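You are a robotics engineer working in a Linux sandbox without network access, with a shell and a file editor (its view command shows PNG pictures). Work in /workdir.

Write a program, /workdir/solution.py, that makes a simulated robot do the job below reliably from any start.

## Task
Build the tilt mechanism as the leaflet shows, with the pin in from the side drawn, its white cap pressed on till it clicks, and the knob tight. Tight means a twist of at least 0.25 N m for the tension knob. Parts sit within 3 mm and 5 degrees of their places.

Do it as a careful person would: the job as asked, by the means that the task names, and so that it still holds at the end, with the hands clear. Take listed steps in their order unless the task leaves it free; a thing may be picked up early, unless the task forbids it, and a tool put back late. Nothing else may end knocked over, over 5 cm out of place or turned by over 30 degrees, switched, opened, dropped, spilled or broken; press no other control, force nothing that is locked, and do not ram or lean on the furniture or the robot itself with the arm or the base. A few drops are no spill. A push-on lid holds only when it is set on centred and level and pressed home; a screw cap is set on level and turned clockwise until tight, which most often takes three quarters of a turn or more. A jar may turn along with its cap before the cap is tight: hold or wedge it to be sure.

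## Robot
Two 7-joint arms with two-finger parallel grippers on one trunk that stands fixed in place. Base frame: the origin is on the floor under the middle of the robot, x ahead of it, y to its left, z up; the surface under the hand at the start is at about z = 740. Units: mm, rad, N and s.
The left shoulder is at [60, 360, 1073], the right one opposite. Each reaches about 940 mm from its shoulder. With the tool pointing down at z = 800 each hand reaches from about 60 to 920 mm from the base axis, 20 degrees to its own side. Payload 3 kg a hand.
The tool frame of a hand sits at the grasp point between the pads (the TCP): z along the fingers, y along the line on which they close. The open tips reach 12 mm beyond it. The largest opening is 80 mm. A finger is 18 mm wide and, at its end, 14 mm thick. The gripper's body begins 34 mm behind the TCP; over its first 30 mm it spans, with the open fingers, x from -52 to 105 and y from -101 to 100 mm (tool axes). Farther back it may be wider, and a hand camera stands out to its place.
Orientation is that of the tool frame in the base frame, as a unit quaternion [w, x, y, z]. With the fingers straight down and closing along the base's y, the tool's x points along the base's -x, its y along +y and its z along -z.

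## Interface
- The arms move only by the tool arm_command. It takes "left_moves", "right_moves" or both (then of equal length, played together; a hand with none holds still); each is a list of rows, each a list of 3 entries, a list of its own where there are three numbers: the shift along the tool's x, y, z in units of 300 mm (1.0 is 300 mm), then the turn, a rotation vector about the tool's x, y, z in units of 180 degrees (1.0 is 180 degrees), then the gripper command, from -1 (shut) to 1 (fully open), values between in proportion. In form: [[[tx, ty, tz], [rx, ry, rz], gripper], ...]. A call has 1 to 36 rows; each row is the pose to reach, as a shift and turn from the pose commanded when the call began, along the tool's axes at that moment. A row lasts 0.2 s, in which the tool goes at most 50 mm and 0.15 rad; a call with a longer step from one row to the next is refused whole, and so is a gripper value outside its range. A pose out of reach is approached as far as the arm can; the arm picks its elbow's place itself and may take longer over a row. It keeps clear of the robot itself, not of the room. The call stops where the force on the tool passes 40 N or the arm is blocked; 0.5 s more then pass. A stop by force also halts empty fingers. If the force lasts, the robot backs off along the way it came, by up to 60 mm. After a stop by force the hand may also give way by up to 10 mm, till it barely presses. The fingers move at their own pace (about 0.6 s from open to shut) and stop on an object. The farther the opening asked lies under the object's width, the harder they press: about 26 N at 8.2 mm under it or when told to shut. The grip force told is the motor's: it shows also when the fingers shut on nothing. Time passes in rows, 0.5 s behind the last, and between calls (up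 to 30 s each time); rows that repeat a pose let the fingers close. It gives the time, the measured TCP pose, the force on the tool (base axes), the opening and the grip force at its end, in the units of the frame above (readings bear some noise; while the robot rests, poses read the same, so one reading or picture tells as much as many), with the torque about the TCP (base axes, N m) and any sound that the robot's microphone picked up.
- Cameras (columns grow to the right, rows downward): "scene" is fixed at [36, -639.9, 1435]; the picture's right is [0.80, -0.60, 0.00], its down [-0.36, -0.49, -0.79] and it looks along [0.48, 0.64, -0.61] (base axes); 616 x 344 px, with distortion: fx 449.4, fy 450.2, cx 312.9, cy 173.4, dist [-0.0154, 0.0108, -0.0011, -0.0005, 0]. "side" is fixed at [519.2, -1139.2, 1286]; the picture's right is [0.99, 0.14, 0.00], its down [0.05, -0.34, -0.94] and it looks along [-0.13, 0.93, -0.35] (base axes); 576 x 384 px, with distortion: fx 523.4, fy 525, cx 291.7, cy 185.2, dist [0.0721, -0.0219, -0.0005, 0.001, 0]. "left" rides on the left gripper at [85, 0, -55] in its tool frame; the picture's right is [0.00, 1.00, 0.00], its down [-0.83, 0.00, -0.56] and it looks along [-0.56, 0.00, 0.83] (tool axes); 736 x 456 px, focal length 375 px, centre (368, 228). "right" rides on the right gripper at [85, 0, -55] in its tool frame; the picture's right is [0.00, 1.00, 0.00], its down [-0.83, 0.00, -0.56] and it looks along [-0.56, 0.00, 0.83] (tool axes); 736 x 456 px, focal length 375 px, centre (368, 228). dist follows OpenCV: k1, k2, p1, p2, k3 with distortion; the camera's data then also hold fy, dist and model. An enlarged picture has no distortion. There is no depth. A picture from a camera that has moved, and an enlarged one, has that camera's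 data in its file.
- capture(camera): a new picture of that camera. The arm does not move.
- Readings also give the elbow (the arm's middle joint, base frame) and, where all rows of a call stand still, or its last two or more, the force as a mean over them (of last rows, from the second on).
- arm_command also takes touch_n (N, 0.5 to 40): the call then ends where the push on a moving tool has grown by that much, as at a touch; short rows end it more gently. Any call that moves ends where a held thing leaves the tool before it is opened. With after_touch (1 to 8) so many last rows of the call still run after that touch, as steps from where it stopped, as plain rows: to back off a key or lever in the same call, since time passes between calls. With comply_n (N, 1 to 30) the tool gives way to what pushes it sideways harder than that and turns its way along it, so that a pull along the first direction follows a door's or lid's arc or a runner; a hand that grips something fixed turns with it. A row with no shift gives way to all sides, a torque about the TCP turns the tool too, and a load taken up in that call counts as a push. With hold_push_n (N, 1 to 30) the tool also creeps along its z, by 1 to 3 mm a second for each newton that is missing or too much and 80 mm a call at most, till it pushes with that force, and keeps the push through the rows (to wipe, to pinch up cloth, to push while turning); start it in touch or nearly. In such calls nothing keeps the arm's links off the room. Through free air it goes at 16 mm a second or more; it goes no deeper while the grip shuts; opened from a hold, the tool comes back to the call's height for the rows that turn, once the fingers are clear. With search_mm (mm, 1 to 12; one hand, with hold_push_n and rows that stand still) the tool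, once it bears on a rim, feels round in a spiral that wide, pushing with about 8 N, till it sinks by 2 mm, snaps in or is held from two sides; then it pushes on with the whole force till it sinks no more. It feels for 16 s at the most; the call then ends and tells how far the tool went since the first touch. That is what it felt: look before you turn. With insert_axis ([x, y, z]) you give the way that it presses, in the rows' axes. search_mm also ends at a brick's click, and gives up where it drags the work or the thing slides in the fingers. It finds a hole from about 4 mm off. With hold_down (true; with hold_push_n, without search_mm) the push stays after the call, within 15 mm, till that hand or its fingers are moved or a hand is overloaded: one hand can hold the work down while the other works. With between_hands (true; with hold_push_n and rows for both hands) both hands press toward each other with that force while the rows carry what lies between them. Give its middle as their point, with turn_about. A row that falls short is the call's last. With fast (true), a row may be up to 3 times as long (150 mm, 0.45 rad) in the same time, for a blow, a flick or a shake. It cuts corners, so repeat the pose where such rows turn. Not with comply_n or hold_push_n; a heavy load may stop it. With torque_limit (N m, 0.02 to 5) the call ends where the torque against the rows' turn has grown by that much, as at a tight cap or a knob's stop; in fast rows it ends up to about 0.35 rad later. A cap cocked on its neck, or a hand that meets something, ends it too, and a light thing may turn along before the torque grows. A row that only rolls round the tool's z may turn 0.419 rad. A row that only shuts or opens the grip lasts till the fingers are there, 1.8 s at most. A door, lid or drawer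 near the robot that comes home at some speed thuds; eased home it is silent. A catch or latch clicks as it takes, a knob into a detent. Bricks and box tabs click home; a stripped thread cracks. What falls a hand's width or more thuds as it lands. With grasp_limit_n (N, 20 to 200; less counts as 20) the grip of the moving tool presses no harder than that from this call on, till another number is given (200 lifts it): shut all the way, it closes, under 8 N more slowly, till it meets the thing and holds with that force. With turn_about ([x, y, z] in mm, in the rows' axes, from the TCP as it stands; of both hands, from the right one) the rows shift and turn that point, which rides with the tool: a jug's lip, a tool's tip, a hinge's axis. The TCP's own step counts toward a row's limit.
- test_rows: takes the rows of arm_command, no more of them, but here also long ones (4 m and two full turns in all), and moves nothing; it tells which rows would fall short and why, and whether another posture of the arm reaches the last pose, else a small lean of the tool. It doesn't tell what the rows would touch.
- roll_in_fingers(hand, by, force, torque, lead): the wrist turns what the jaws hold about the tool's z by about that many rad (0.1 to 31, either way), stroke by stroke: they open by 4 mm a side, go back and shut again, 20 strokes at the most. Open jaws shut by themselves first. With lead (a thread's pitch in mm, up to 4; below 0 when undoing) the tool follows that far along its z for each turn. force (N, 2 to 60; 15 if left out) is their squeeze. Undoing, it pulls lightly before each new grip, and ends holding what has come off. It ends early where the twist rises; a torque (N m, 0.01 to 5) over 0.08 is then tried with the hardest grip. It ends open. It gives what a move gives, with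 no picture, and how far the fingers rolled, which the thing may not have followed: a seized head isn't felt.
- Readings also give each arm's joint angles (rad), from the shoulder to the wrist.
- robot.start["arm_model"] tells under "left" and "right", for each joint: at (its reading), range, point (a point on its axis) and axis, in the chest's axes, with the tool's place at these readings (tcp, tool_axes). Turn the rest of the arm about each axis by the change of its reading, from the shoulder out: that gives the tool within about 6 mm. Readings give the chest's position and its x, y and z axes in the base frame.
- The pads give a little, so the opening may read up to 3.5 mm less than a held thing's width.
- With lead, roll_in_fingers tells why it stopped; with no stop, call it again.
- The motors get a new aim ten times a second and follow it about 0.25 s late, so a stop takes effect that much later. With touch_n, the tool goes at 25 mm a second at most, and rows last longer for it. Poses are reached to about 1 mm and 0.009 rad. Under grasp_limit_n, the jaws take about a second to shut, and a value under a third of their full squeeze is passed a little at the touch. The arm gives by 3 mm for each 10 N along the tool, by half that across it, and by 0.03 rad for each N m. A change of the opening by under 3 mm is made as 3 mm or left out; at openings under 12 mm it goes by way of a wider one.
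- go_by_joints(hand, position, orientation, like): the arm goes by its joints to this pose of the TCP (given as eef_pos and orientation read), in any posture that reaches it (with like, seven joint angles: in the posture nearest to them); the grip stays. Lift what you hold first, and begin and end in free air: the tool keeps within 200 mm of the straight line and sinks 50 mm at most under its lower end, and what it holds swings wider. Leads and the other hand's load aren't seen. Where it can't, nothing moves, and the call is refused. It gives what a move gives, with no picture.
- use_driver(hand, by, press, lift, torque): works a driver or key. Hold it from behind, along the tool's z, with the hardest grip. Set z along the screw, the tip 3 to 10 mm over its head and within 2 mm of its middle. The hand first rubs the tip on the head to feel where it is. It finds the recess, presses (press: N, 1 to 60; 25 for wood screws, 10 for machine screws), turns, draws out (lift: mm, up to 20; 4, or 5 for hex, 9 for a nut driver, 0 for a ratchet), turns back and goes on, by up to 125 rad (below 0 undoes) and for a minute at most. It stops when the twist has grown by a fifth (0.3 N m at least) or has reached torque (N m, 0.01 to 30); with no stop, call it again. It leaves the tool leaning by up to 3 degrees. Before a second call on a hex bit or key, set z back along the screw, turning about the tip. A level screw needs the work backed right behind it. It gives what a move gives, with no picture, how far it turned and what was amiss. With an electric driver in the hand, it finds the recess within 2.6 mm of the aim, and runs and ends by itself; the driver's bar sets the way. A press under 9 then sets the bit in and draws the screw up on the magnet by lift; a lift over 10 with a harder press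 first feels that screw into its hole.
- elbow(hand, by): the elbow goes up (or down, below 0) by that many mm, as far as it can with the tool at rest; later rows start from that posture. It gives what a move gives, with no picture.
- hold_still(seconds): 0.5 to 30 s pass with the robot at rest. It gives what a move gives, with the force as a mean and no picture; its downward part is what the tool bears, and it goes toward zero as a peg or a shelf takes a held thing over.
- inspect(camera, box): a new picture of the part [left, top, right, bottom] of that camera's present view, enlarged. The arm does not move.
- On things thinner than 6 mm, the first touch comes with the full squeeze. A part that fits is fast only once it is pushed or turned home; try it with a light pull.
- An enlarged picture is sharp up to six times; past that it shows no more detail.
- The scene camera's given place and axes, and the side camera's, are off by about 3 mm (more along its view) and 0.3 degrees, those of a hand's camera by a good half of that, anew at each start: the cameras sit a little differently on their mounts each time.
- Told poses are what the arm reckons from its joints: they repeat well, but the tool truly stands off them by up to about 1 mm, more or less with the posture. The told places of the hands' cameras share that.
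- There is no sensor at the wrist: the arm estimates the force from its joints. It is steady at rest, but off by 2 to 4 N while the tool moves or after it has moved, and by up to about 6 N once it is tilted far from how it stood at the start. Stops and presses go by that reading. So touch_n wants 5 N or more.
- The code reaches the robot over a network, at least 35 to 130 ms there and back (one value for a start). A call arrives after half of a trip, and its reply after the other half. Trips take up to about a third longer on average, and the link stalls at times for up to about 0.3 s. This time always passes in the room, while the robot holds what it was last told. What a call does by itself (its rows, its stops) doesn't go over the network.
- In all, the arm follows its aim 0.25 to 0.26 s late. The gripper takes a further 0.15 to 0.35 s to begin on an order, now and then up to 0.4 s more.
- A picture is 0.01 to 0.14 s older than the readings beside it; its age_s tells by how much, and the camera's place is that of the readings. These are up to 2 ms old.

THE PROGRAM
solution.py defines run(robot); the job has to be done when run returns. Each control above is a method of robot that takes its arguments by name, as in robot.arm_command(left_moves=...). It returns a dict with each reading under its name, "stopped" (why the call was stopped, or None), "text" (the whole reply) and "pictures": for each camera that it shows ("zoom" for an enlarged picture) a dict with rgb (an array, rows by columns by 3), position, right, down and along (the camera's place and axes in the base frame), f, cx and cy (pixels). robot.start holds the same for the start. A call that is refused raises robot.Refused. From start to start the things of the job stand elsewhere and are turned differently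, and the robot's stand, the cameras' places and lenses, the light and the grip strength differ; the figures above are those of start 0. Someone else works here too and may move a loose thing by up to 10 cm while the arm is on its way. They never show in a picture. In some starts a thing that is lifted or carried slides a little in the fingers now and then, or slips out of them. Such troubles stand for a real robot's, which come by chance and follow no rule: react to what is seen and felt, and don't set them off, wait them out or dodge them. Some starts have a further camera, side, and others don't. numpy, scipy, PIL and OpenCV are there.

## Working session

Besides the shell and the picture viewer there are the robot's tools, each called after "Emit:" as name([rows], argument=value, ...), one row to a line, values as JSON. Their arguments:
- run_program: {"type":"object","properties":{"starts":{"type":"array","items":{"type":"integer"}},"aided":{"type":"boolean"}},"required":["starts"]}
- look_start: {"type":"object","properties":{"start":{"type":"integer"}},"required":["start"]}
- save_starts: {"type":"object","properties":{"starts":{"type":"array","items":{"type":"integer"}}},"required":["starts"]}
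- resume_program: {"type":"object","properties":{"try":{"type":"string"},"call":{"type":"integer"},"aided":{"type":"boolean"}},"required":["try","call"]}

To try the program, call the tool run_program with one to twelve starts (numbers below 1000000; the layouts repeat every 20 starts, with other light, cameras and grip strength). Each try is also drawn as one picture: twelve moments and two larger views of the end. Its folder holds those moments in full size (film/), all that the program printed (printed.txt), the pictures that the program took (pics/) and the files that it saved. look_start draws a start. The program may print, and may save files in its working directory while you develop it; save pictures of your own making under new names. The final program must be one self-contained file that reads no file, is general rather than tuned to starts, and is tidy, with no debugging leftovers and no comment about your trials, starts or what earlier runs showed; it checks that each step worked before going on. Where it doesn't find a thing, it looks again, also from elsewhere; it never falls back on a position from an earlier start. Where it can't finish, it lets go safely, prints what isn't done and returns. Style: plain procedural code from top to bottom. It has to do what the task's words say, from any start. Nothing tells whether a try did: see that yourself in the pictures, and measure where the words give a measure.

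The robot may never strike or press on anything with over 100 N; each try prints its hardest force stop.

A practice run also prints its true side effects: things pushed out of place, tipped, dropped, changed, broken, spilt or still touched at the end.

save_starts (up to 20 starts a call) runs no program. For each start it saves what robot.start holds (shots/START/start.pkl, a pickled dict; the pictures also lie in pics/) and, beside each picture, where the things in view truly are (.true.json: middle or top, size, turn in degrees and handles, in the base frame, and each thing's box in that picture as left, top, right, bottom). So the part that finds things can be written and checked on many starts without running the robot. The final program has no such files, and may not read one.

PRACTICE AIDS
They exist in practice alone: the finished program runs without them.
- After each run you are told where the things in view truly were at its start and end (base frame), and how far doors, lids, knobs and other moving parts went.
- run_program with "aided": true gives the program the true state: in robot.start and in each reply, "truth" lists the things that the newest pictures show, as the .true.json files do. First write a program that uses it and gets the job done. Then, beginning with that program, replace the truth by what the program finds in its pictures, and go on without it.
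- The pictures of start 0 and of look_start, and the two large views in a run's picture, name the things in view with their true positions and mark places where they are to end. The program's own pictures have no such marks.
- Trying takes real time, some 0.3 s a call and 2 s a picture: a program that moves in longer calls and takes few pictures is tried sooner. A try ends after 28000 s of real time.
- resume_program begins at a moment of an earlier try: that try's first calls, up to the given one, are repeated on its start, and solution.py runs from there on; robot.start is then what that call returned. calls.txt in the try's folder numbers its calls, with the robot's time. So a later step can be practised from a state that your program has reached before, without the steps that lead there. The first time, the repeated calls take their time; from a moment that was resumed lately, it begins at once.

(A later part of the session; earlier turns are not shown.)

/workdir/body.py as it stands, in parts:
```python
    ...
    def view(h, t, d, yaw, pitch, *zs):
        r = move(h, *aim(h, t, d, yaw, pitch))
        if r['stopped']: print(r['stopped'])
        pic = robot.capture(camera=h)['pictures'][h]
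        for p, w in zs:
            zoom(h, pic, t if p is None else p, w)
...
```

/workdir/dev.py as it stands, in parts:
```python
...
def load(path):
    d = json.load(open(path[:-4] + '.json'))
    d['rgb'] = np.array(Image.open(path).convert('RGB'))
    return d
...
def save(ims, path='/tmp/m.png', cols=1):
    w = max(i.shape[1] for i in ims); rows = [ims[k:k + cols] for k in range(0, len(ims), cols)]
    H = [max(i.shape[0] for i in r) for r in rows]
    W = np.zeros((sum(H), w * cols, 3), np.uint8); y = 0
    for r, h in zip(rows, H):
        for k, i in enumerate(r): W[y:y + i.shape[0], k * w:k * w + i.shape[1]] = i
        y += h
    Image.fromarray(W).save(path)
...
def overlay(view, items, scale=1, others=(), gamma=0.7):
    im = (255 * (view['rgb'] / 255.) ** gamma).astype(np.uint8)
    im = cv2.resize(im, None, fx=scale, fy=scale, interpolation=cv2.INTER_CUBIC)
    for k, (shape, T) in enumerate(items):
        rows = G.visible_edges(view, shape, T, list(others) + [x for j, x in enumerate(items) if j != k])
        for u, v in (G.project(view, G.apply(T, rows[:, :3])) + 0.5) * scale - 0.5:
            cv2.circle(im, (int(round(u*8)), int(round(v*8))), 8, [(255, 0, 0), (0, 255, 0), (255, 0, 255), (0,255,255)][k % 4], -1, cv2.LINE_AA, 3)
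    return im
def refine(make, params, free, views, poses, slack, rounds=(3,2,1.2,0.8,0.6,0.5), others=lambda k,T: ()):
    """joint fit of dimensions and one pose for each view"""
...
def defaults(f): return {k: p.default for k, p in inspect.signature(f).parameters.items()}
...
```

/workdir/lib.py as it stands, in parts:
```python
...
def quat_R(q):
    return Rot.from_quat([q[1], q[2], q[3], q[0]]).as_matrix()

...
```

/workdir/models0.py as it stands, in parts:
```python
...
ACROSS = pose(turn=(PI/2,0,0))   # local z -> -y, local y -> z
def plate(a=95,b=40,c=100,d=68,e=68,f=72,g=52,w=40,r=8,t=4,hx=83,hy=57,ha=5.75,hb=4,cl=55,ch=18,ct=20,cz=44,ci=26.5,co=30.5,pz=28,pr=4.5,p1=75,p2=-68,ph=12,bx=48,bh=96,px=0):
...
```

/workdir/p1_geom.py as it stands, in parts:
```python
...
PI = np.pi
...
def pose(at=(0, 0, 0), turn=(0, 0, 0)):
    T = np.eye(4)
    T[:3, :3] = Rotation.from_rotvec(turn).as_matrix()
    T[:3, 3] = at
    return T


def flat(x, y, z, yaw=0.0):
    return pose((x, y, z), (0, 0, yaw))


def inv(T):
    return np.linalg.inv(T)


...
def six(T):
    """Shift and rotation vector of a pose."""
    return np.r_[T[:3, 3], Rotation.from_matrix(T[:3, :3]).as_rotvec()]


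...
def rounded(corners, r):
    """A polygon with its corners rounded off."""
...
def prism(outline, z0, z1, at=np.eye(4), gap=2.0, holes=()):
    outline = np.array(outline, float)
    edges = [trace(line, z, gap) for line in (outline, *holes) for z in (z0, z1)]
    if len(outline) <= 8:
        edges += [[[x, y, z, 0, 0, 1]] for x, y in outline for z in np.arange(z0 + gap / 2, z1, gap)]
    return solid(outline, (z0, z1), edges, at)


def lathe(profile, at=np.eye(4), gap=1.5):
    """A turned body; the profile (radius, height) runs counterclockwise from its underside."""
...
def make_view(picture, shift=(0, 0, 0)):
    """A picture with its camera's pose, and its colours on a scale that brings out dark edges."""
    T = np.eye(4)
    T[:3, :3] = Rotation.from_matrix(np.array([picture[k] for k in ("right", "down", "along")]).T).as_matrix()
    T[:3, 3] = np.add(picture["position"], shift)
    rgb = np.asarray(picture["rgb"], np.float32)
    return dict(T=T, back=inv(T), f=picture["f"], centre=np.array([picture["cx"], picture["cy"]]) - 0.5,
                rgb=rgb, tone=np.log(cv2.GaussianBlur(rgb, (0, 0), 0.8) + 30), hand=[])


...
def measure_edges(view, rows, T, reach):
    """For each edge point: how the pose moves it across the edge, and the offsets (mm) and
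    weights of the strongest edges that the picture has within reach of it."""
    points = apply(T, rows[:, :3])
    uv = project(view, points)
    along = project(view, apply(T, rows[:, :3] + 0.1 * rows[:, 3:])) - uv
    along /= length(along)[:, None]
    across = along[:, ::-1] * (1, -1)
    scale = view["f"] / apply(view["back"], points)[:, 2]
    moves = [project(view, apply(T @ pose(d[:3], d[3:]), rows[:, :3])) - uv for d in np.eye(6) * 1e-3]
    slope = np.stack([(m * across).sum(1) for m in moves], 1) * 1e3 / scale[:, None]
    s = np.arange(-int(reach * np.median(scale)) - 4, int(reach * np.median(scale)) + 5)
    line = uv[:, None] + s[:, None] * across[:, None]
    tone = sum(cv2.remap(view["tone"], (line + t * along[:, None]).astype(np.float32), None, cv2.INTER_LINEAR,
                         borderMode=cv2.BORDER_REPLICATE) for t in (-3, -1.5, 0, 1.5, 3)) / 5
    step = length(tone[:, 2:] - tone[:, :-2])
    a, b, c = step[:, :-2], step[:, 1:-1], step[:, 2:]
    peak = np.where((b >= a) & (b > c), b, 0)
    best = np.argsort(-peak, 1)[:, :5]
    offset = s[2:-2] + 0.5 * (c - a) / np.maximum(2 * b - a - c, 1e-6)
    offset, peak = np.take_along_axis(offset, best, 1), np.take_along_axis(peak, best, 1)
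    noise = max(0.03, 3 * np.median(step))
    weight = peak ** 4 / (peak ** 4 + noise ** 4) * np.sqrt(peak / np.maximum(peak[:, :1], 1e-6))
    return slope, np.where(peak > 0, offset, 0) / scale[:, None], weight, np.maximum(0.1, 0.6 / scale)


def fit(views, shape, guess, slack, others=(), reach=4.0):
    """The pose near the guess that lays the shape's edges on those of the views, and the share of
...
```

View /tmp/m.png

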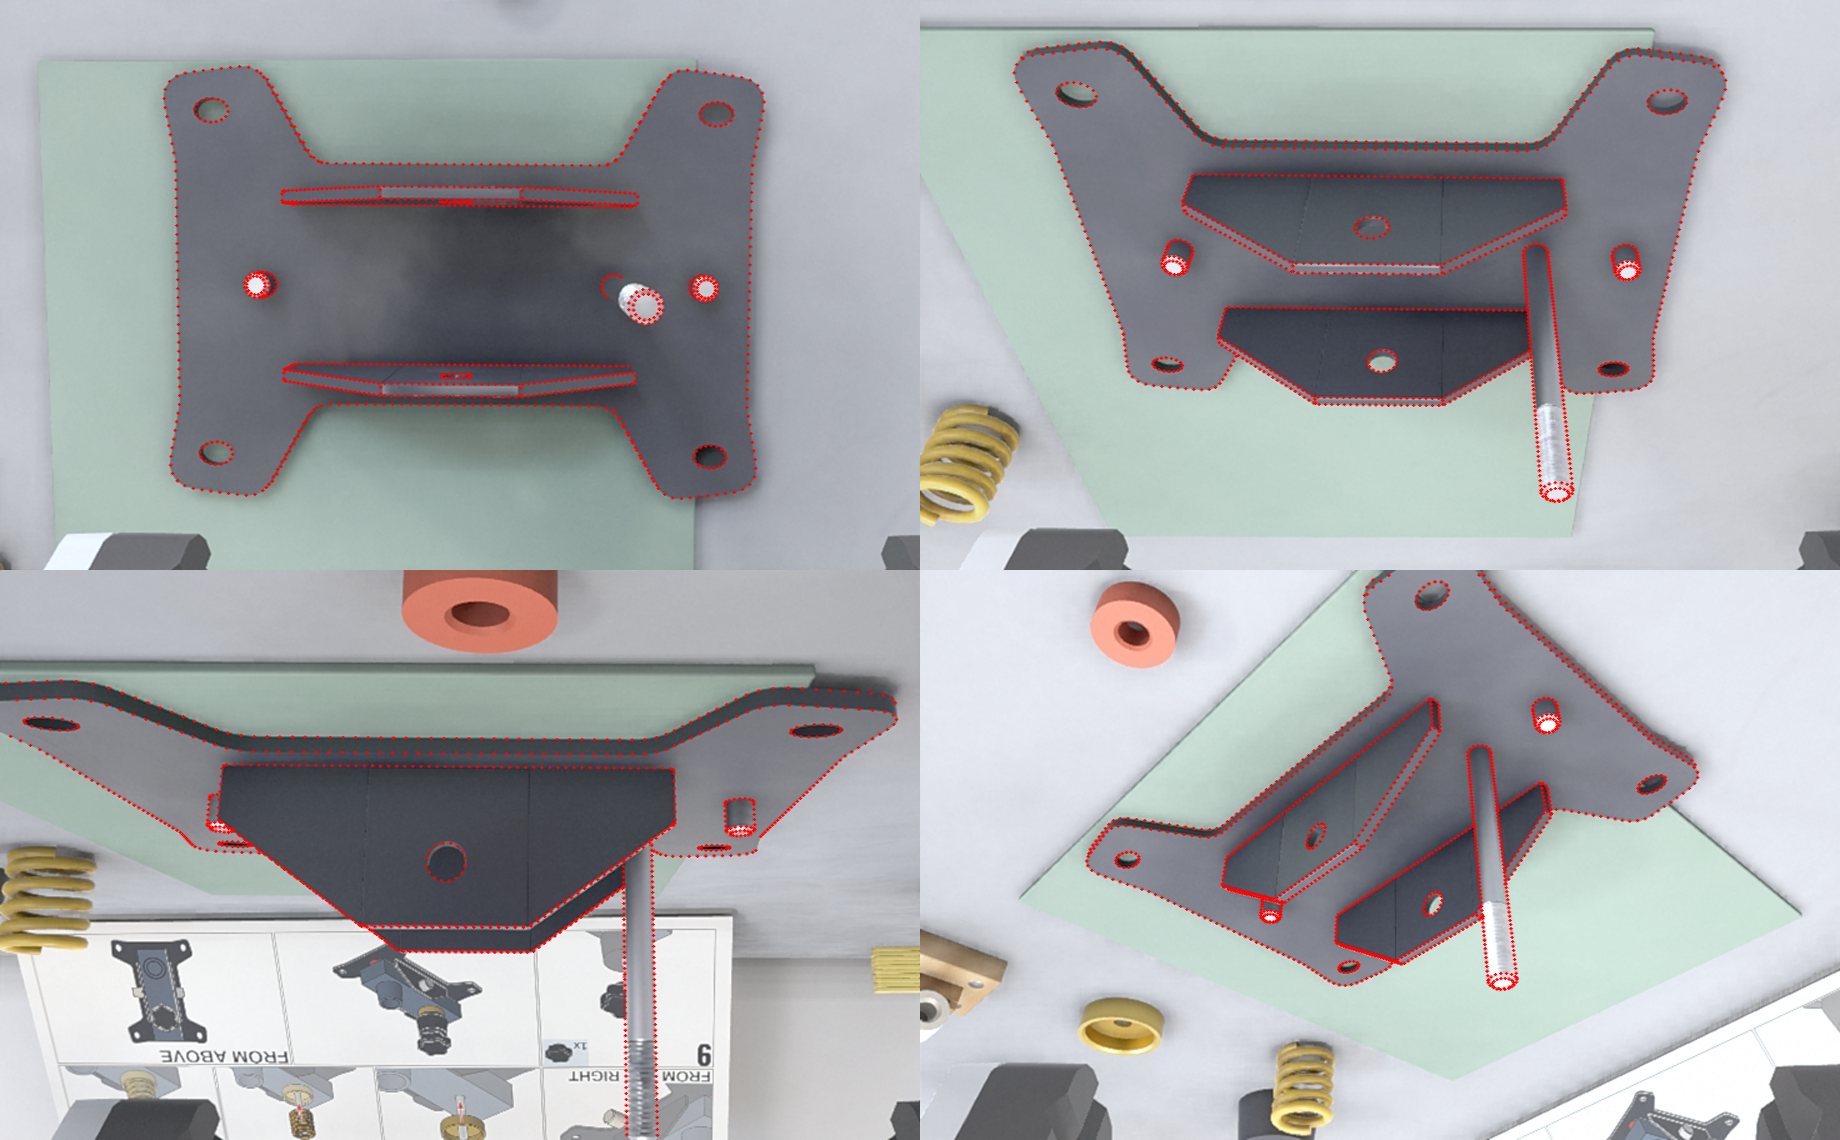

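```bash
cd /workdir; python3 - <<'E'
s=open('p1_geom.py').read()
s=s.replace('''"""A picture with its camera's pose, and its colours on a scale that brings out dark edges."""''','''"""A picture with its camera's pose, moved by shift."""''')
s=s.replace("rgb=rgb, tone=np.log(cv2.GaussianBlur(rgb, (0, 0), 0.8) + 30), hand=[])","rgb=rgb, soft=cv2.GaussianBlur(rgb, (0, 0), 0.8), hand=[])")
s=s.replace('cv2.remap(view["tone"]','cv2.remap(view["soft"]')
s=s.replace('''    peak = np.where((b >= a) & (b > c), b, 0)
''','''    contrast = b / (tone[:, 2:-2].mean(2) + 30)
    peak = np.where((b >= a) & (b > c), contrast, 0)
''')
s=s.replace("noise = max(0.03, 3 * np.median(step))","noise = max(0.03, 3 * np.median(contrast))")
open('p1_geom.py','w').write(s)
E
cat > t1.py <<'E'
from dev import *; from models0 import *; import time
L=lambda *ns:[make_view(load(f'runs/005_start3/pics/{n:03d}_zoom.png')) for n in ns]
def go(make,V,g,fixed,slack=[2,2,2,.003,.003,.02],rounds=(3,2,1.2,0.8,0.6,0.5,0.4),**init):
    p=dict(defaults(make),**init); sh=make(**p)
    P=[fit([v],sh,g,slack)[0] for v in V]
    p,P=refine(make,p,[k for k in p if k not in fixed],V,P,slack,rounds=rounds)
    for T in P: print('    ',six(inv(g)@T)*[1,1,1,57,57,57])
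    sh=make(**p)
    return [overlay(v,[(sh,T)],0.8) for v,T in zip(V,P)]
if __name__=='__main__':
    go(plate,L(8,9,10,13,17,20,21,26,29,127,130),flat(585,72,743,np.radians(89)),['hx','hy'],g=50,r=10,cl=56,p1=79,p2=-66,bx=50,ph=12.7) if 0 else None
    p=dict(defaults(plate),g=50,r=10,cl=56,p1=79,p2=-66,bx=50,ph=12.7); V=L(8,9,10,13,17,20,21,26,29,127,130); g=flat(585,72,743,np.radians(89))
    P=[fit([v],plate(**p),g,[2,2,2,.003,.003,.02])[0] for v in V]
    p,P=refine(plate,p,[k for k in p if k not in('hx','hy','a','w')],V,P,[2,2,2,.003,.003,.01])
    for T in P: print('    ',six(inv(g)@T)*[1,1,1,57,57,57])
    ims=go(housing,L(32,36,39,43),flat(713,360,740,np.radians(-60)),['x0','x1'],rounds=(8,5,3,2,1.2,0.8,0.6,0.5),bx=45,px=-5)
    ims+=go(stop,L(56,60),flat(499,256,740),['r'])
    ims+=go(cup,L(75,78,81),flat(594,-132,740),['r'])
    ims+=go(cover,L(95,99,102),flat(718,-166,740),['h'])
    save(ims,cols=3)
E
python3 t1.py
```

```text
b=39.97(0.41), c=100.07(0.13), d=68.03(0.11), e=67.94(0.11), f=72.07(0.08), g=49.87(0.08), r=9.77(0.24), t=3.86(0.05), ha=5.52(0.06), hb=3.95(0.05), cl=55.98(0.05), ch=17.79(0.07), ct=20.17(0.07), cz=43.67(0.06), ci=26.48(0.02), co=30.04(0.02), pz=27.88(0.13), pr=4.76(0.08), p1=79.00(0.04), p2=-66.01(0.05), ph=12.82(0.07), bx=49.92(0.04), bh=95.63(0.14), px=0.16(0.12)
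     [-0.93 -0.72  0.92  0.    0.03  0.26]
     [-1.01 -0.75  0.8   0.    0.08  0.28]
     [-0.99 -0.69  0.87  0.09  0.01  0.26]
     [-1.3  -0.81  0.59 -0.01 -0.03  0.29]
     [-0.97 -1.02  1.02  0.08  0.05  0.25]
     [-0.79 -1.2   1.51  0.04 -0.01  0.3 ]
     [-0.91 -1.16  1.66  0.13 -0.04  0.25]
     [-0.9  -1.29  0.59  0.05 -0.04  0.32]
     [-2.08 -0.41  1.23 -0.08 -0.01  0.22]
     [-1.23 -0.01  0.43  0.04  0.01  0.39]
     [-0.57 -1.27  0.32 -0.03  0.01  0.43]
w=25.53(0.04), h=27.51(0.06), bx=44.26(0.12), br=4.63(0.08), sx=-50.98(0.05), s0=19.82(0.12), s1=13.80(0.04), si=13.82(0.04), sh=59.99(0.08), px=-5.83(0.12), pz=14.04(0.11), pr=4.79(0.07)
     [ 1.69 -0.27  0.26 -0.02 -0.22  0.42]
     [ 1.55  0.45  0.41 -0.03 -0.06  0.41]
     [ 2.4   0.16  0.51 -0.14 -0.04  0.44]
     [ 0.77  0.89  1.01  0.14 -0.09  0.27]
h=9.97(0.07), ri=4.62(0.03), rc=4.49(0.04), hc=1.07(0.08)
     [ 0.21 -1.11  0.58  0.    0.03 -0.01]
     [ 0.61 -1.77  1.27 -0.    0.01 -0.04]
h=11.04(0.06), rc=16.04(0.03), ri=16.73(0.03), hc=1.20(0.05), fl=3.07(0.06), rh=4.51(0.03)
     [-0.42 -0.58  0.2   0.01 -0.01  0.01]
     [ 0.43 -0.59 -0.42 -0.03 -0.01  0.05]
     [ 1.11  0.06 -0.44  0.   -0.06 -0.04]
r0=24.38(0.05), r1=21.86(0.04), rh=4.43(0.03), t=1.54(0.10)
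     [-0.37 -0.73  0.79  0.03 -0.    0.01]
     [-0.14 -0.63  0.02  0.04 -0.14  0.07]
     [ 1.04 -0.46 -0.3   0.01 -0.09  0.04]
```

View /tmp/m.png

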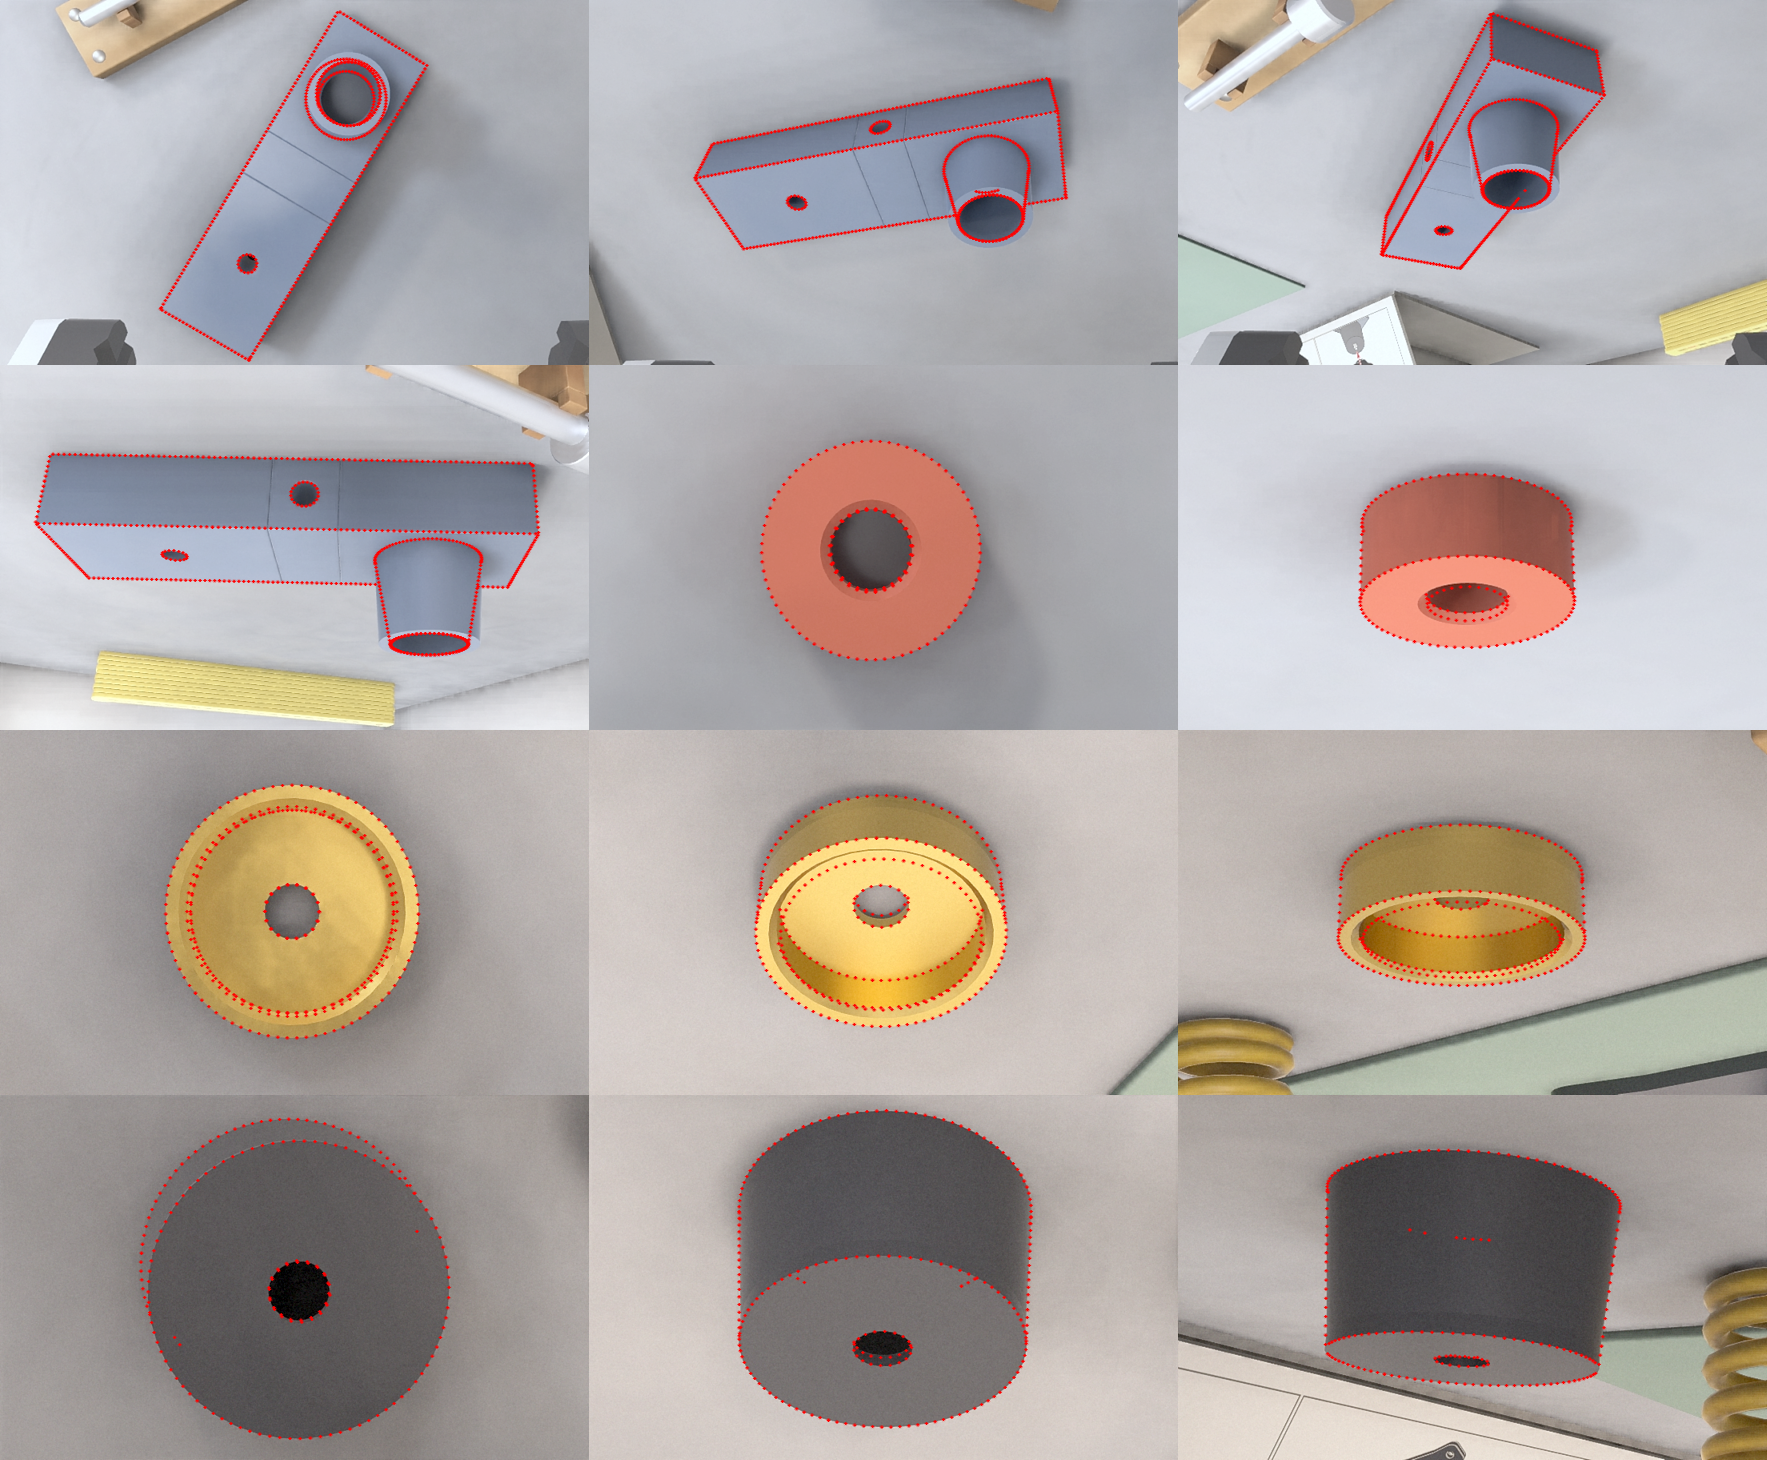

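```bash
cd /workdir; cat >> models0.py <<'E'
def fingers(o=40, w=8.75, z0=-6.4, z1=12.2, p=9.3, b=14.2, r=3, ky=25.5, kz=-21.5, w2=10.3, iy=17.5):
    out=[]
    for s in (1,-1):
        face=rounded([(-w,z0),(w,z0),(w,z1),(-w,z1)],r)
        at=pose((0,s*o,0))@ACROSS
        a,c=sorted((0,-s*p)); d,e=sorted((-s*p,-s*b))
        out+=[prism(face,a,c,at,gap=1),prism(face,d,e,at,gap=1)]
        side=np.array([(p,z0),(b,z0),(ky,kz),(ky,-34),(iy,-34),(iy,kz)])*(s,1)
        out.append(prism(side,-w2,w2,pose((0,s*o,0))@pose(turn=np.array([1,1,1])*2*PI/3/3**.5),gap=1))
    return out
E
cat > t2.py <<'E'
from t1 import *
import pickle, lib
go(housing,L(32,36,39,43),flat(713,360,740,np.radians(-60))@flat(-6,0,0),['x0','x1'],slack=[3,2,2,.003,.003,.02],x0=-80,x1=92,bx=50,sx=-45,s0=20,s1=18,si=13.8,h=27.5,pz=14)
go(stop,L(56,60),flat(499,256,740),['r'],rounds=(.6,.5,.4),ri=4.6)
go(cup,L(75,78,81),flat(594,-132,740),['r'],rounds=(.6,.5,.4))
ims=go(pin,L(46,49,53),flat(594,352+28,770,-PI/2),['R'],slack=[3,2,2,1e-4,.02,.02],rounds=(2,1,.6,.5,.4))
ims+=go(cap,L(64,68,71,122),flat(507,-140+8.5,769,PI/2),['R'],slack=[2,2,2,1e-4,.02,.02],rounds=(2,1,.6,.5,.4))
ims+=go(knob,L(106,109,112,117),flat(585,-239,740,np.radians(101)),['h'],slack=[2,2,2,.003,.003,.05],rounds=(3,2,1,.6,.5,.4))
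ims+=go(spring,L(85,88,92),flat(688,-101,740),['r'],slack=[2,2,2,.003,.003,1e-4],rounds=(3,2,1))
save(ims,cols=3)
ims=[]
for s in (3,5):
    d=pickle.load(open(f'shots/{s}/start.pkl','rb')); h='left'
    T=pose(d[h+'_eef_pos']); T[:3,:3]=lib.quat_R(d[h+'_orientation']); v=make_view(d['pictures'][h])
    T2,sh=fit([v],fingers(),T,[2,2,2,.003,.003,.003]); print(six(inv(T)@T2),sh)
    im=overlay(v,[(fingers(),T2)],4); ims+=[im[1240:,400:1100],im[1240:,1900:2600]]
save(ims,'/tmp/m2.png',2)
E
python3 t2.py
```

```text
w=25.49(0.06), h=27.56(0.06), bx=50.20(0.12), br=4.62(0.08), sx=-45.05(0.06), s0=19.82(0.05), s1=18.00(0.04), si=13.79(0.04), sh=60.04(0.08), px=0.14(0.13), pz=14.07(0.12), pr=4.80(0.07)
     [ 1.73 -0.32  0.36 -0.05 -0.16  0.43]
     [1.5  0.4  0.51 0.18 0.   0.44]
     [ 2.33  0.09  0.55 -0.03 -0.04  0.45]
     [ 0.81  0.9   0.95  0.18 -0.07  0.31]
h=9.99(0.07), ri=4.63(0.06), rc=5.57(0.09), hc=1.05(0.08)
     [ 0.23 -1.11  0.56  0.01 -0.06 -0.01]
     [ 0.69 -1.82  1.22  0.    0.02 -0.01]
h=11.05(0.05), rc=17.95(0.02), ri=16.73(0.02), hc=1.22(0.04), fl=3.06(0.06), rh=4.51(0.03)
     [-0.41 -0.58  0.14  0.    0.01  0.01]
     [ 0.42 -0.59 -0.4  -0.01 -0.03  0.05]
     [ 1.05 -0.02 -0.39 -0.01 -0.06 -0.05]
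r=4.03(0.02), hl=13.93(0.08), L=72.67(0.21), c=0.97(0.04), ct=1.64(0.08), rt=2.31(0.17)
     [-1.88  2.17 -0.54 -0.    1.48  1.11]
     [-1.44  1.54  1.4  -0.    0.02 -0.41]
     [0.31 1.1  0.58 0.   0.21 0.09]
L=17.05(0.05), c=1.23(0.03), ri=4.33(0.05), rc=5.74(0.05), hc=1.44(0.08)
     [-0.7   0.77  1.84 -0.   -2.16 -0.32]
     [-0.99  0.45  0.21  0.    0.11 -0.35]
     [-0.75  0.   -0.13  0.   -0.04 -0.44]
     [ 1.28  2.54  0.    0.    0.23 -0.34]
r=23.50(0.08), a=2.56(0.02), h0=10.94(0.03), h1=27.96(0.03), c=0.92(3.00), n0=12.06(0.09), n1=13.11(0.12)
     [-1.2   1.1  -0.06  0.33  0.29  0.11]
     [-0.9  -0.08 -0.23 -0.03  0.03 -0.09]
     [-1.01 -0.51 -0.25  0.01  0.19  0.17]
     [-0.77 -0.7  -0.34  0.24  0.26  1.24]
ri=11.08(0.05), h=38.13(0.14)
     [-0.75 -0.76 -2.36  0.1  -0.12  0.  ]
     [ 2.11  0.95 -2.97 -0.01 -0.01  0.  ]
     [ 4.24  4.52 -3.15  0.17 -0.08  0.  ]
[-0.68 -0.73  1.28 -0.    0.    0.  ] 0.4945770065075922
[-0.41 -0.12  3.71 -0.    0.    0.  ] 0.5102459016393442
```

View /tmp/m.png

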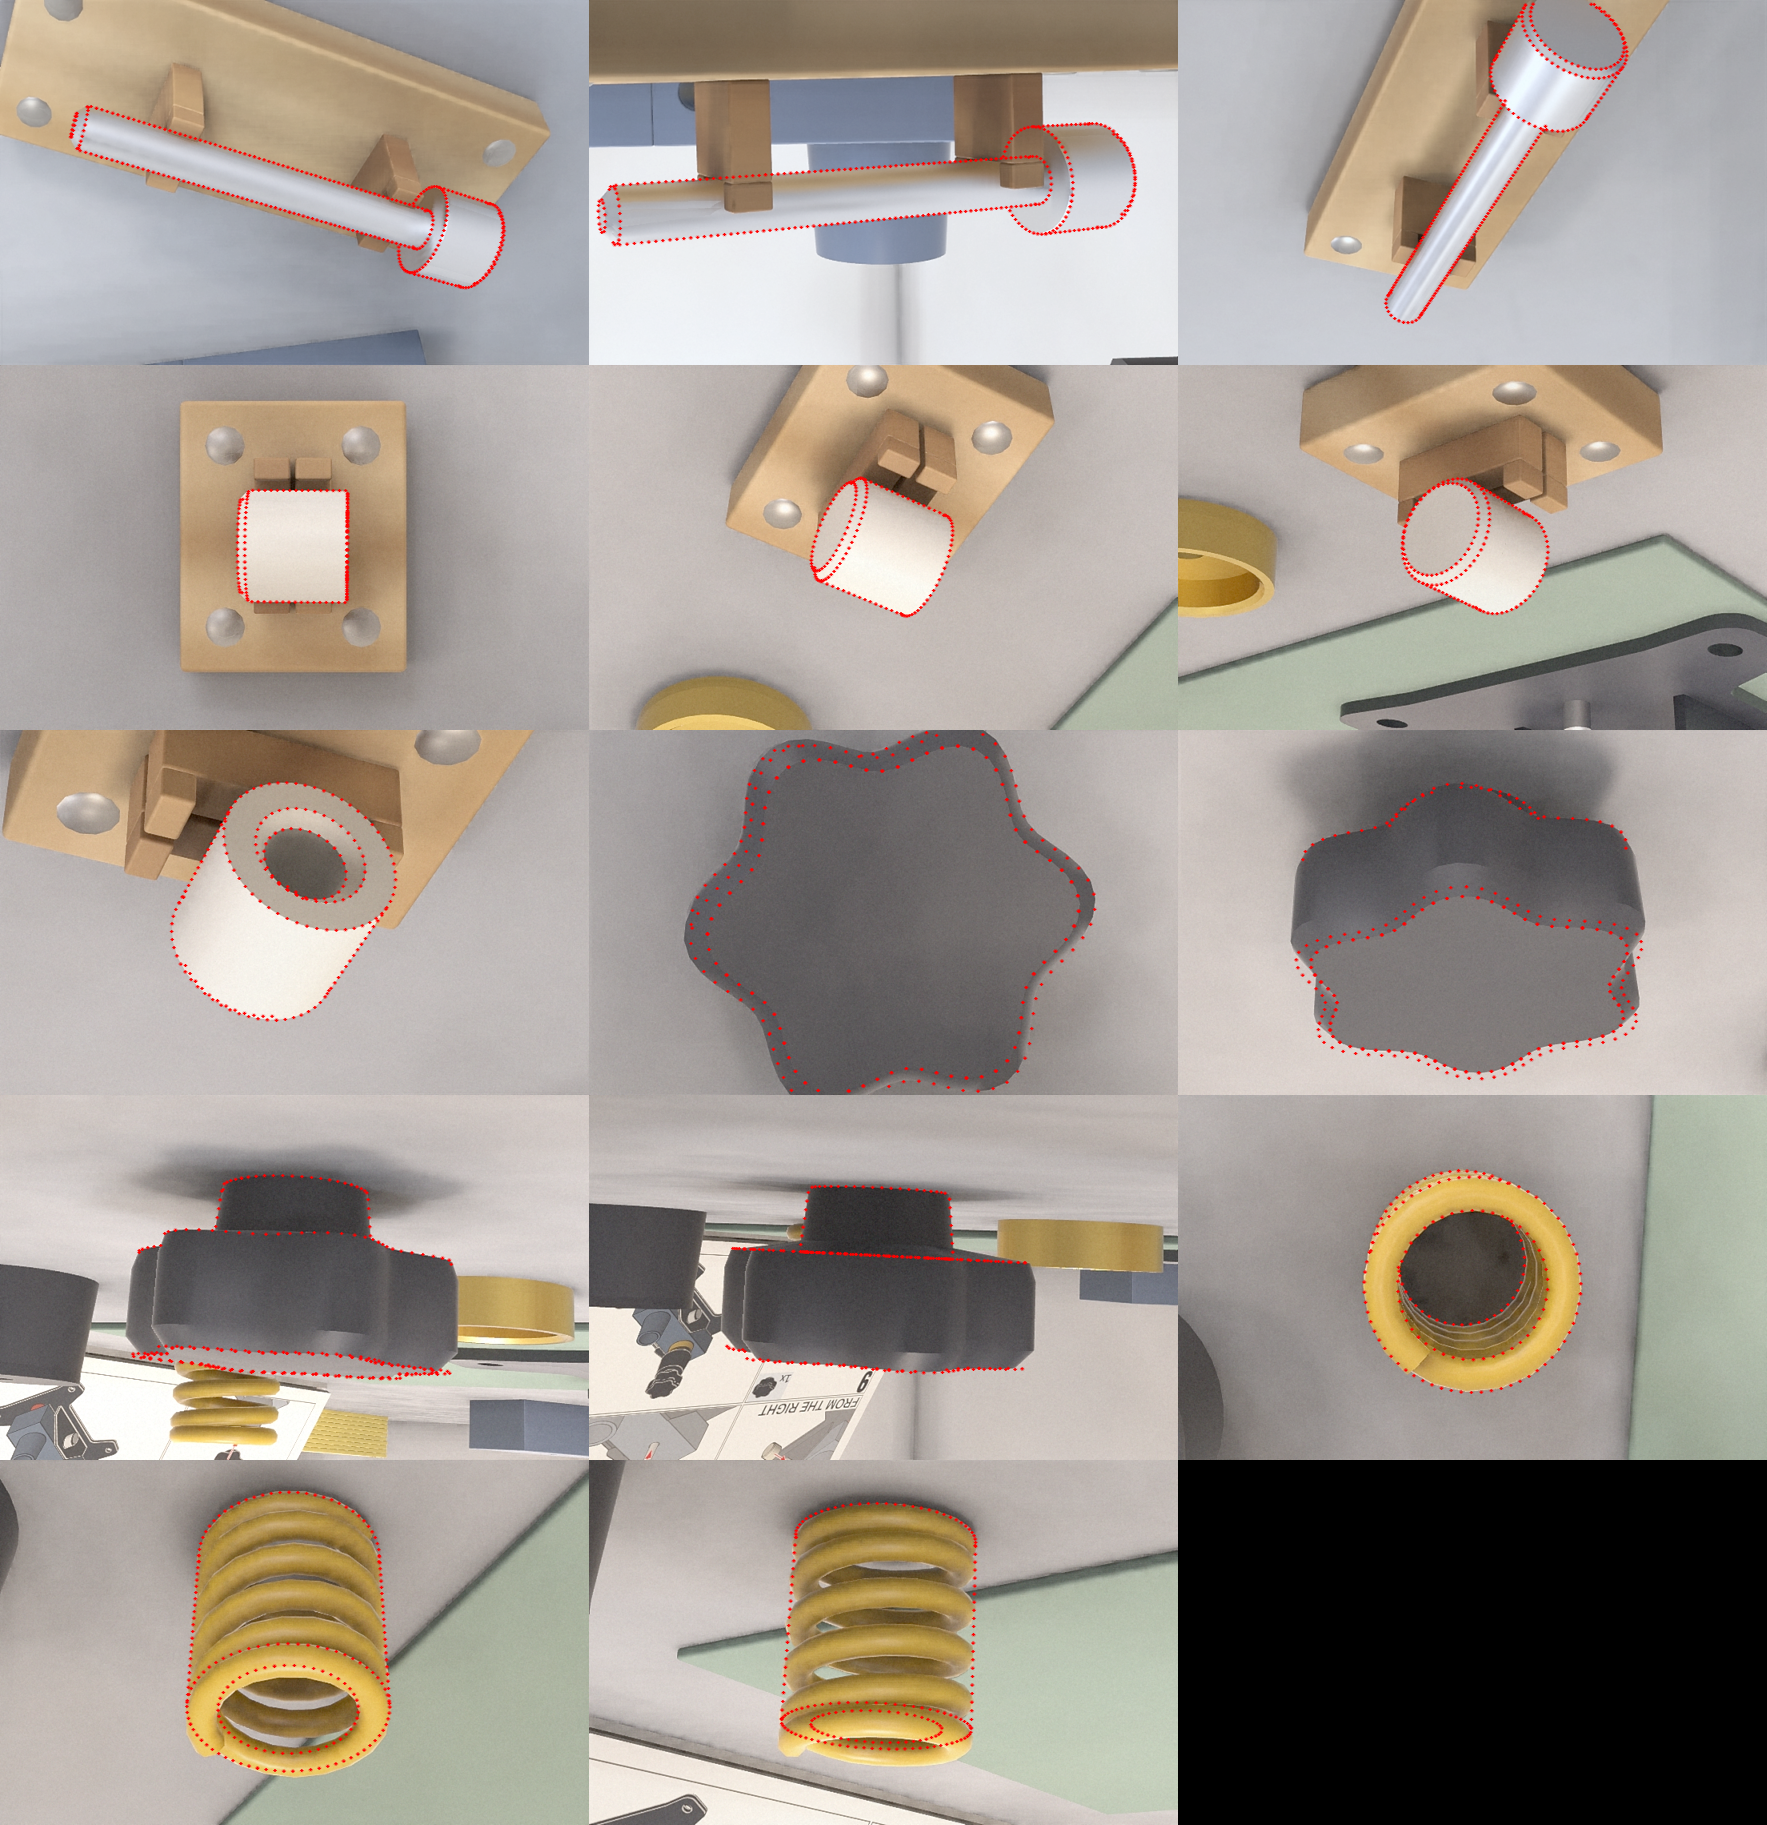

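View /tmp/m2.png

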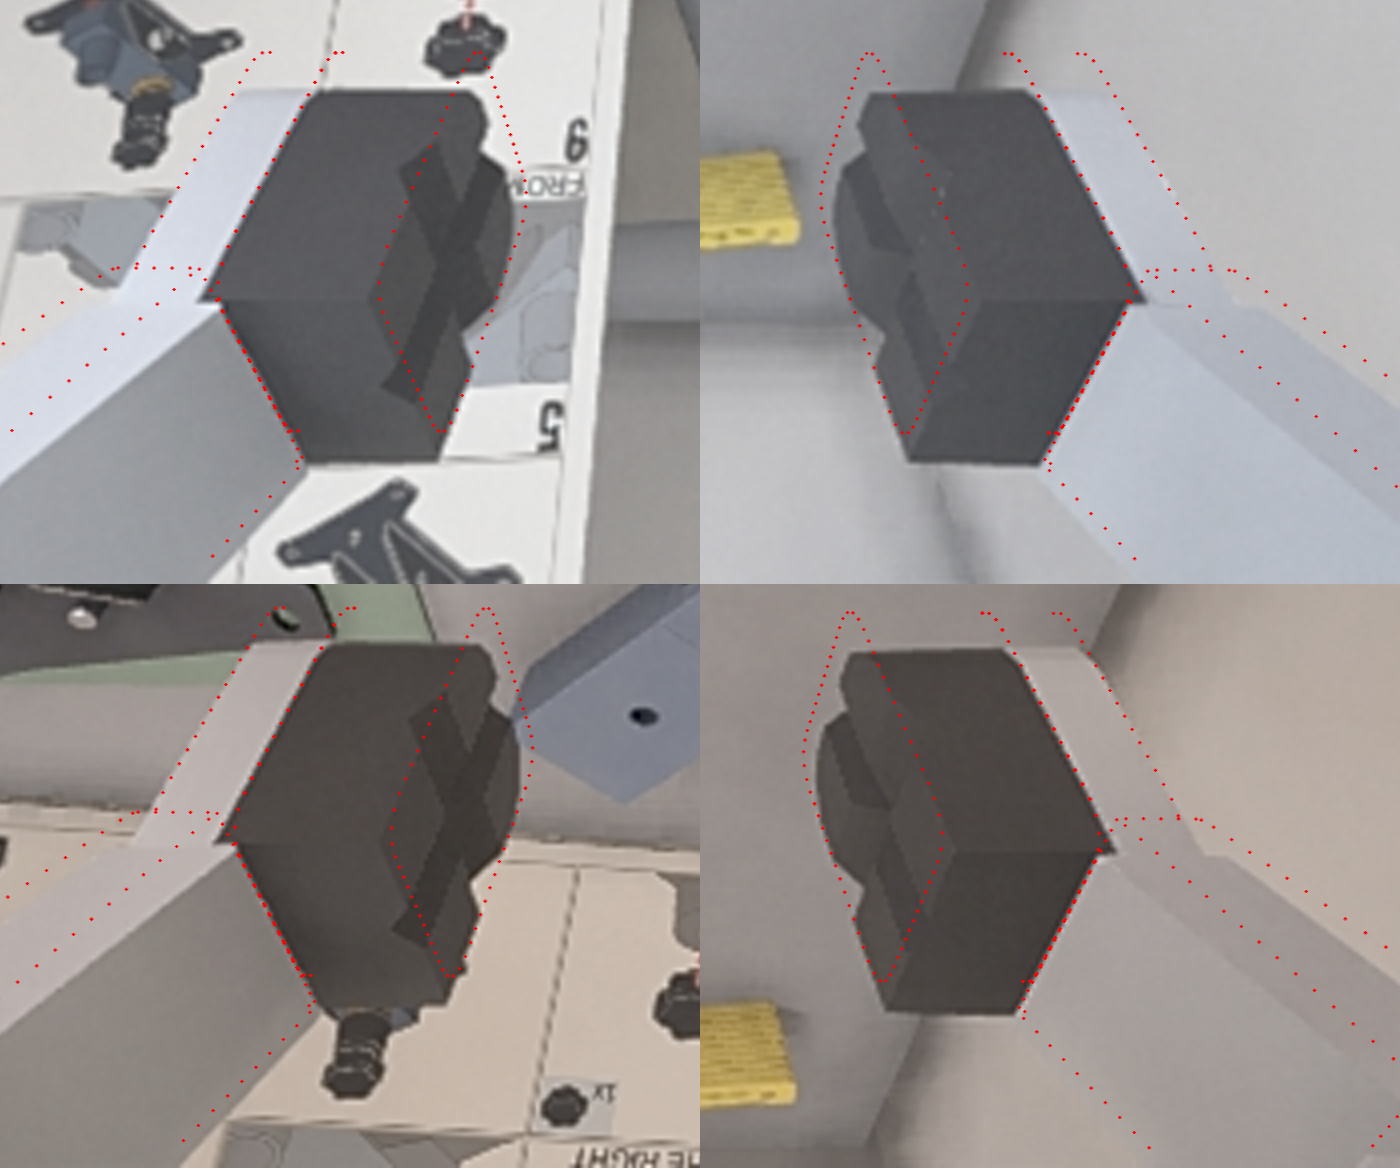

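```bash
cd /workdir; cat >> models0.py <<'E'
def fingers(o=40, w=8.75, z0=-6.4, z1=12.2, p=10, b=14.5, r=2.0, ky=25.5, kz=-21.5, w2=8.75, iy=17.5, f=0.3, p2=9.3):
    out=[]
    for s in (1,-1):
        face=[(-w,z0),(w,z0),(w,z1-r),(w-r,z1),(r-w,z1),(-w,z1-r)]
        at=pose((0,s*o,0))@ACROSS
        a,c=sorted((-s*f,-s*p)); d,e=sorted((-s*p,-s*b))
        out+=[prism(face,a,c,at,gap=1),prism(face,d,e,at,gap=1)]
        side=np.array([(p2,z0),(b,z0),(ky,kz),(ky,-34),(iy,-34),(iy,kz)])*(s,1)
        out.append(prism(side,-w2,w2,pose((0,s*o,0))@pose(turn=np.array([1,1,1])*2*PI/3/3**.5),gap=1))
    return out
def knob(r=23.6,a=2.6,b=0.2,h0=11,h1=26,h=28,c=1.8,n0=12,n1=13):
    t=np.linspace(0,2*PI,120,endpoint=False); u=np.array([np.cos(t),np.sin(t)]).T
    R=(r+a*np.cos(6*t)+b*np.cos(12*t))[:,None]
    return [prism(R*u,h0,h1,gap=1.5),prism((R-c)*u,h1,h,gap=1.5),lathe([(0,0),(n0,0),(n1,h0),(0,h0)])]
E
cat > t3.py <<'E'
from t1 import *
import pickle, lib
V=[];P=[];G0=[]
for s in range(20):
  for h in ('left','right'):
    d=pickle.load(open(f'shots/{s}/start.pkl','rb'))
    T=pose(d[h+'_eef_pos']); T[:3,:3]=lib.quat_R(d[h+'_orientation']); v=make_view(d['pictures'][h])
    T2,sh=fit([v],fingers(),T,[2,2,2,.003,.003,.003],reach=6); V.append(v);P.append(T2);G0.append(T)
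p=defaults(fingers)
for it in range(2):
    p,P=refine(fingers,p,[k for k in p if k not in ('o',)],V,P,[1,1,1,.003,.003,.003],rounds=(2,1.5,1,.6,.5))
    R=[fit([v],fingers(**p),T,[2,2,2,.003,.003,.003],reach=6) for v,T in zip(V,G0)]
    P=[r[0] for r in R]
    D=np.array([six(inv(a)@b) for a,b in zip(G0,P)])*[1,1,1,57,57,57]
print(np.c_[D,[r[1] for r in R]].reshape(20,14)); print(D[0::2].mean(0),D[1::2].mean(0),D.std(0))
ims=[]
for k in (6,10):
    im=overlay(V[k],[(fingers(**p),P[k])],3); ims+=[im[930:,300:825],im[930:,1425:1950]]
ims+=go(knob,L(106,109,112,117),flat(585,-239,740,np.radians(101)),['h'],slack=[2,2,2,.003,.003,.05],rounds=(1,.6,.5,.4))[:2]
save(ims,'/tmp/m2.png',2)
E
python3 t3.py
```

```text
w=8.70(0.02), z0=-6.26(0.18), z1=11.11(0.20), p=9.98(0.09), b=14.93(0.10), r=2.30(0.03), ky=26.04(0.15), kz=-22.92(0.20), w2=9.86(0.03), iy=17.45(0.12), f=0.39(0.07), p2=8.86(0.09)
w=8.69(0.02), z0=-6.27(0.18), z1=11.10(0.20), p=9.98(0.09), b=14.93(0.10), r=2.29(0.03), ky=26.04(0.15), kz=-22.95(0.20), w2=9.85(0.03), iy=17.45(0.12), f=0.39(0.07), p2=8.86(0.09)
[[ 0.67 -0.71  1.91 -0.09 -0.11  0.06  0.73 -0.99  0.5   1.82  0.09 -0.08 -0.18  0.72]
 [-2.58 -0.14  0.07  0.02 -0.19 -0.09  0.76 -3.2   0.08  4.2  -0.13 -0.1   0.09  0.68]
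 [-1.68 -0.21 -0.96  0.16 -0.2  -0.06  0.71 -1.26 -0.85 -0.72  0.15  0.01 -0.04  0.72]
 [-1.64 -0.7   0.72 -0.01 -0.11  0.09  0.75  0.12 -1.54  1.43  0.05 -0.12  0.01  0.76]
 [ 1.81  0.86  0.5   0.01 -0.22 -0.1   0.74  1.52  0.46 -1.2   0.04 -0.02  0.04  0.78]
 [-1.34 -0.13  3.13 -0.22 -0.07  0.18  0.71 -1.94 -0.04  4.49 -0.05 -0.08  0.09  0.71]
 [-1.18 -0.78  3.07 -0.15 -0.03  0.1   0.58  0.21 -0.17 -2.77  0.05 -0.05  0.05  0.68]
 [-2.36 -0.37  1.69  0.02 -0.11  0.04  0.75  1.84 -1.04 -1.34  0.07 -0.14  0.02  0.68]
 [-0.26  1.09  0.13 -0.01 -0.07 -0.1   0.73 -2.4   0.53  3.42  0.18 -0.12 -0.01  0.67]
 [ 2.45  0.63 -1.05  0.04 -0.08 -0.11  0.64 -0.98 -0.09 -0.83  0.02 -0.04 -0.08  0.72]
 [-0.52 -0.02 -1.62 -0.12 -0.13  0.05  0.73  0.95  0.14 -0.16  0.21 -0.24 -0.12  0.71]
 [-1.61  0.4   0.63  0.2  -0.19 -0.08  0.73 -1.76  0.61  0.93  0.18 -0.08 -0.08  0.76]
 [-2.36 -0.54 -0.   -0.08 -0.07 -0.01  0.75 -0.5  -0.11  3.06  0.1  -0.07 -0.03  0.7 ]
 [-2.91 -0.53  3.76 -0.11 -0.11  0.09  0.68 -2.48  1.64  4.02  0.   -0.08  0.05  0.74]
 [ 0.59 -0.12 -2.35 -0.05 -0.13  0.04  0.75  0.71 -0.11  1.97  0.08  0.01 -0.02  0.73]
 [-0.78  1.32  1.18  0.1  -0.22 -0.15  0.75 -3.44 -0.68  4.88  0.01 -0.02 -0.03  0.59]
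 [-1.31 -0.68 -1.26  0.05 -0.21 -0.05  0.72 -1.11  1.19  0.91 -0.02 -0.06  0.03  0.74]
 [-2.61  0.4   3.22 -0.08 -0.07 -0.01  0.69 -0.35  0.92  2.5  -0.05 -0.08  0.07  0.67]
 [-2.45 -1.39  0.29 -0.09 -0.15  0.15  0.79 -3.1   0.27  3.88 -0.2  -0.18 -0.01  0.7 ]
 [-2.23 -3.    5.12 -0.09 -0.12  0.07  0.71 -0.74 -0.38  0.47 -0.05 -0.04  0.04  0.76]]
[-1.12 -0.23  0.91 -0.03 -0.13  0.01] [-0.95  0.07  1.55  0.04 -0.08 -0.01] [1.49 0.85 2.09 0.11 0.06 0.08]
r=24.77(0.09), a=2.52(0.02), b=0.04(0.02), h0=11.07(0.03), h1=24.94(0.03), c=2.77(0.03), n0=12.08(0.10), n1=13.09(0.12)
     [-0.67  0.52 -2.84  0.09  0.06 -0.09]
     [ 0.3  -2.38 -1.77  0.04  0.04 -0.06]
     [-0.58 -0.92 -0.3   0.04  0.13  1.41]
     [-1.12 -0.37 -0.42  0.29  0.37 -0.56]
```

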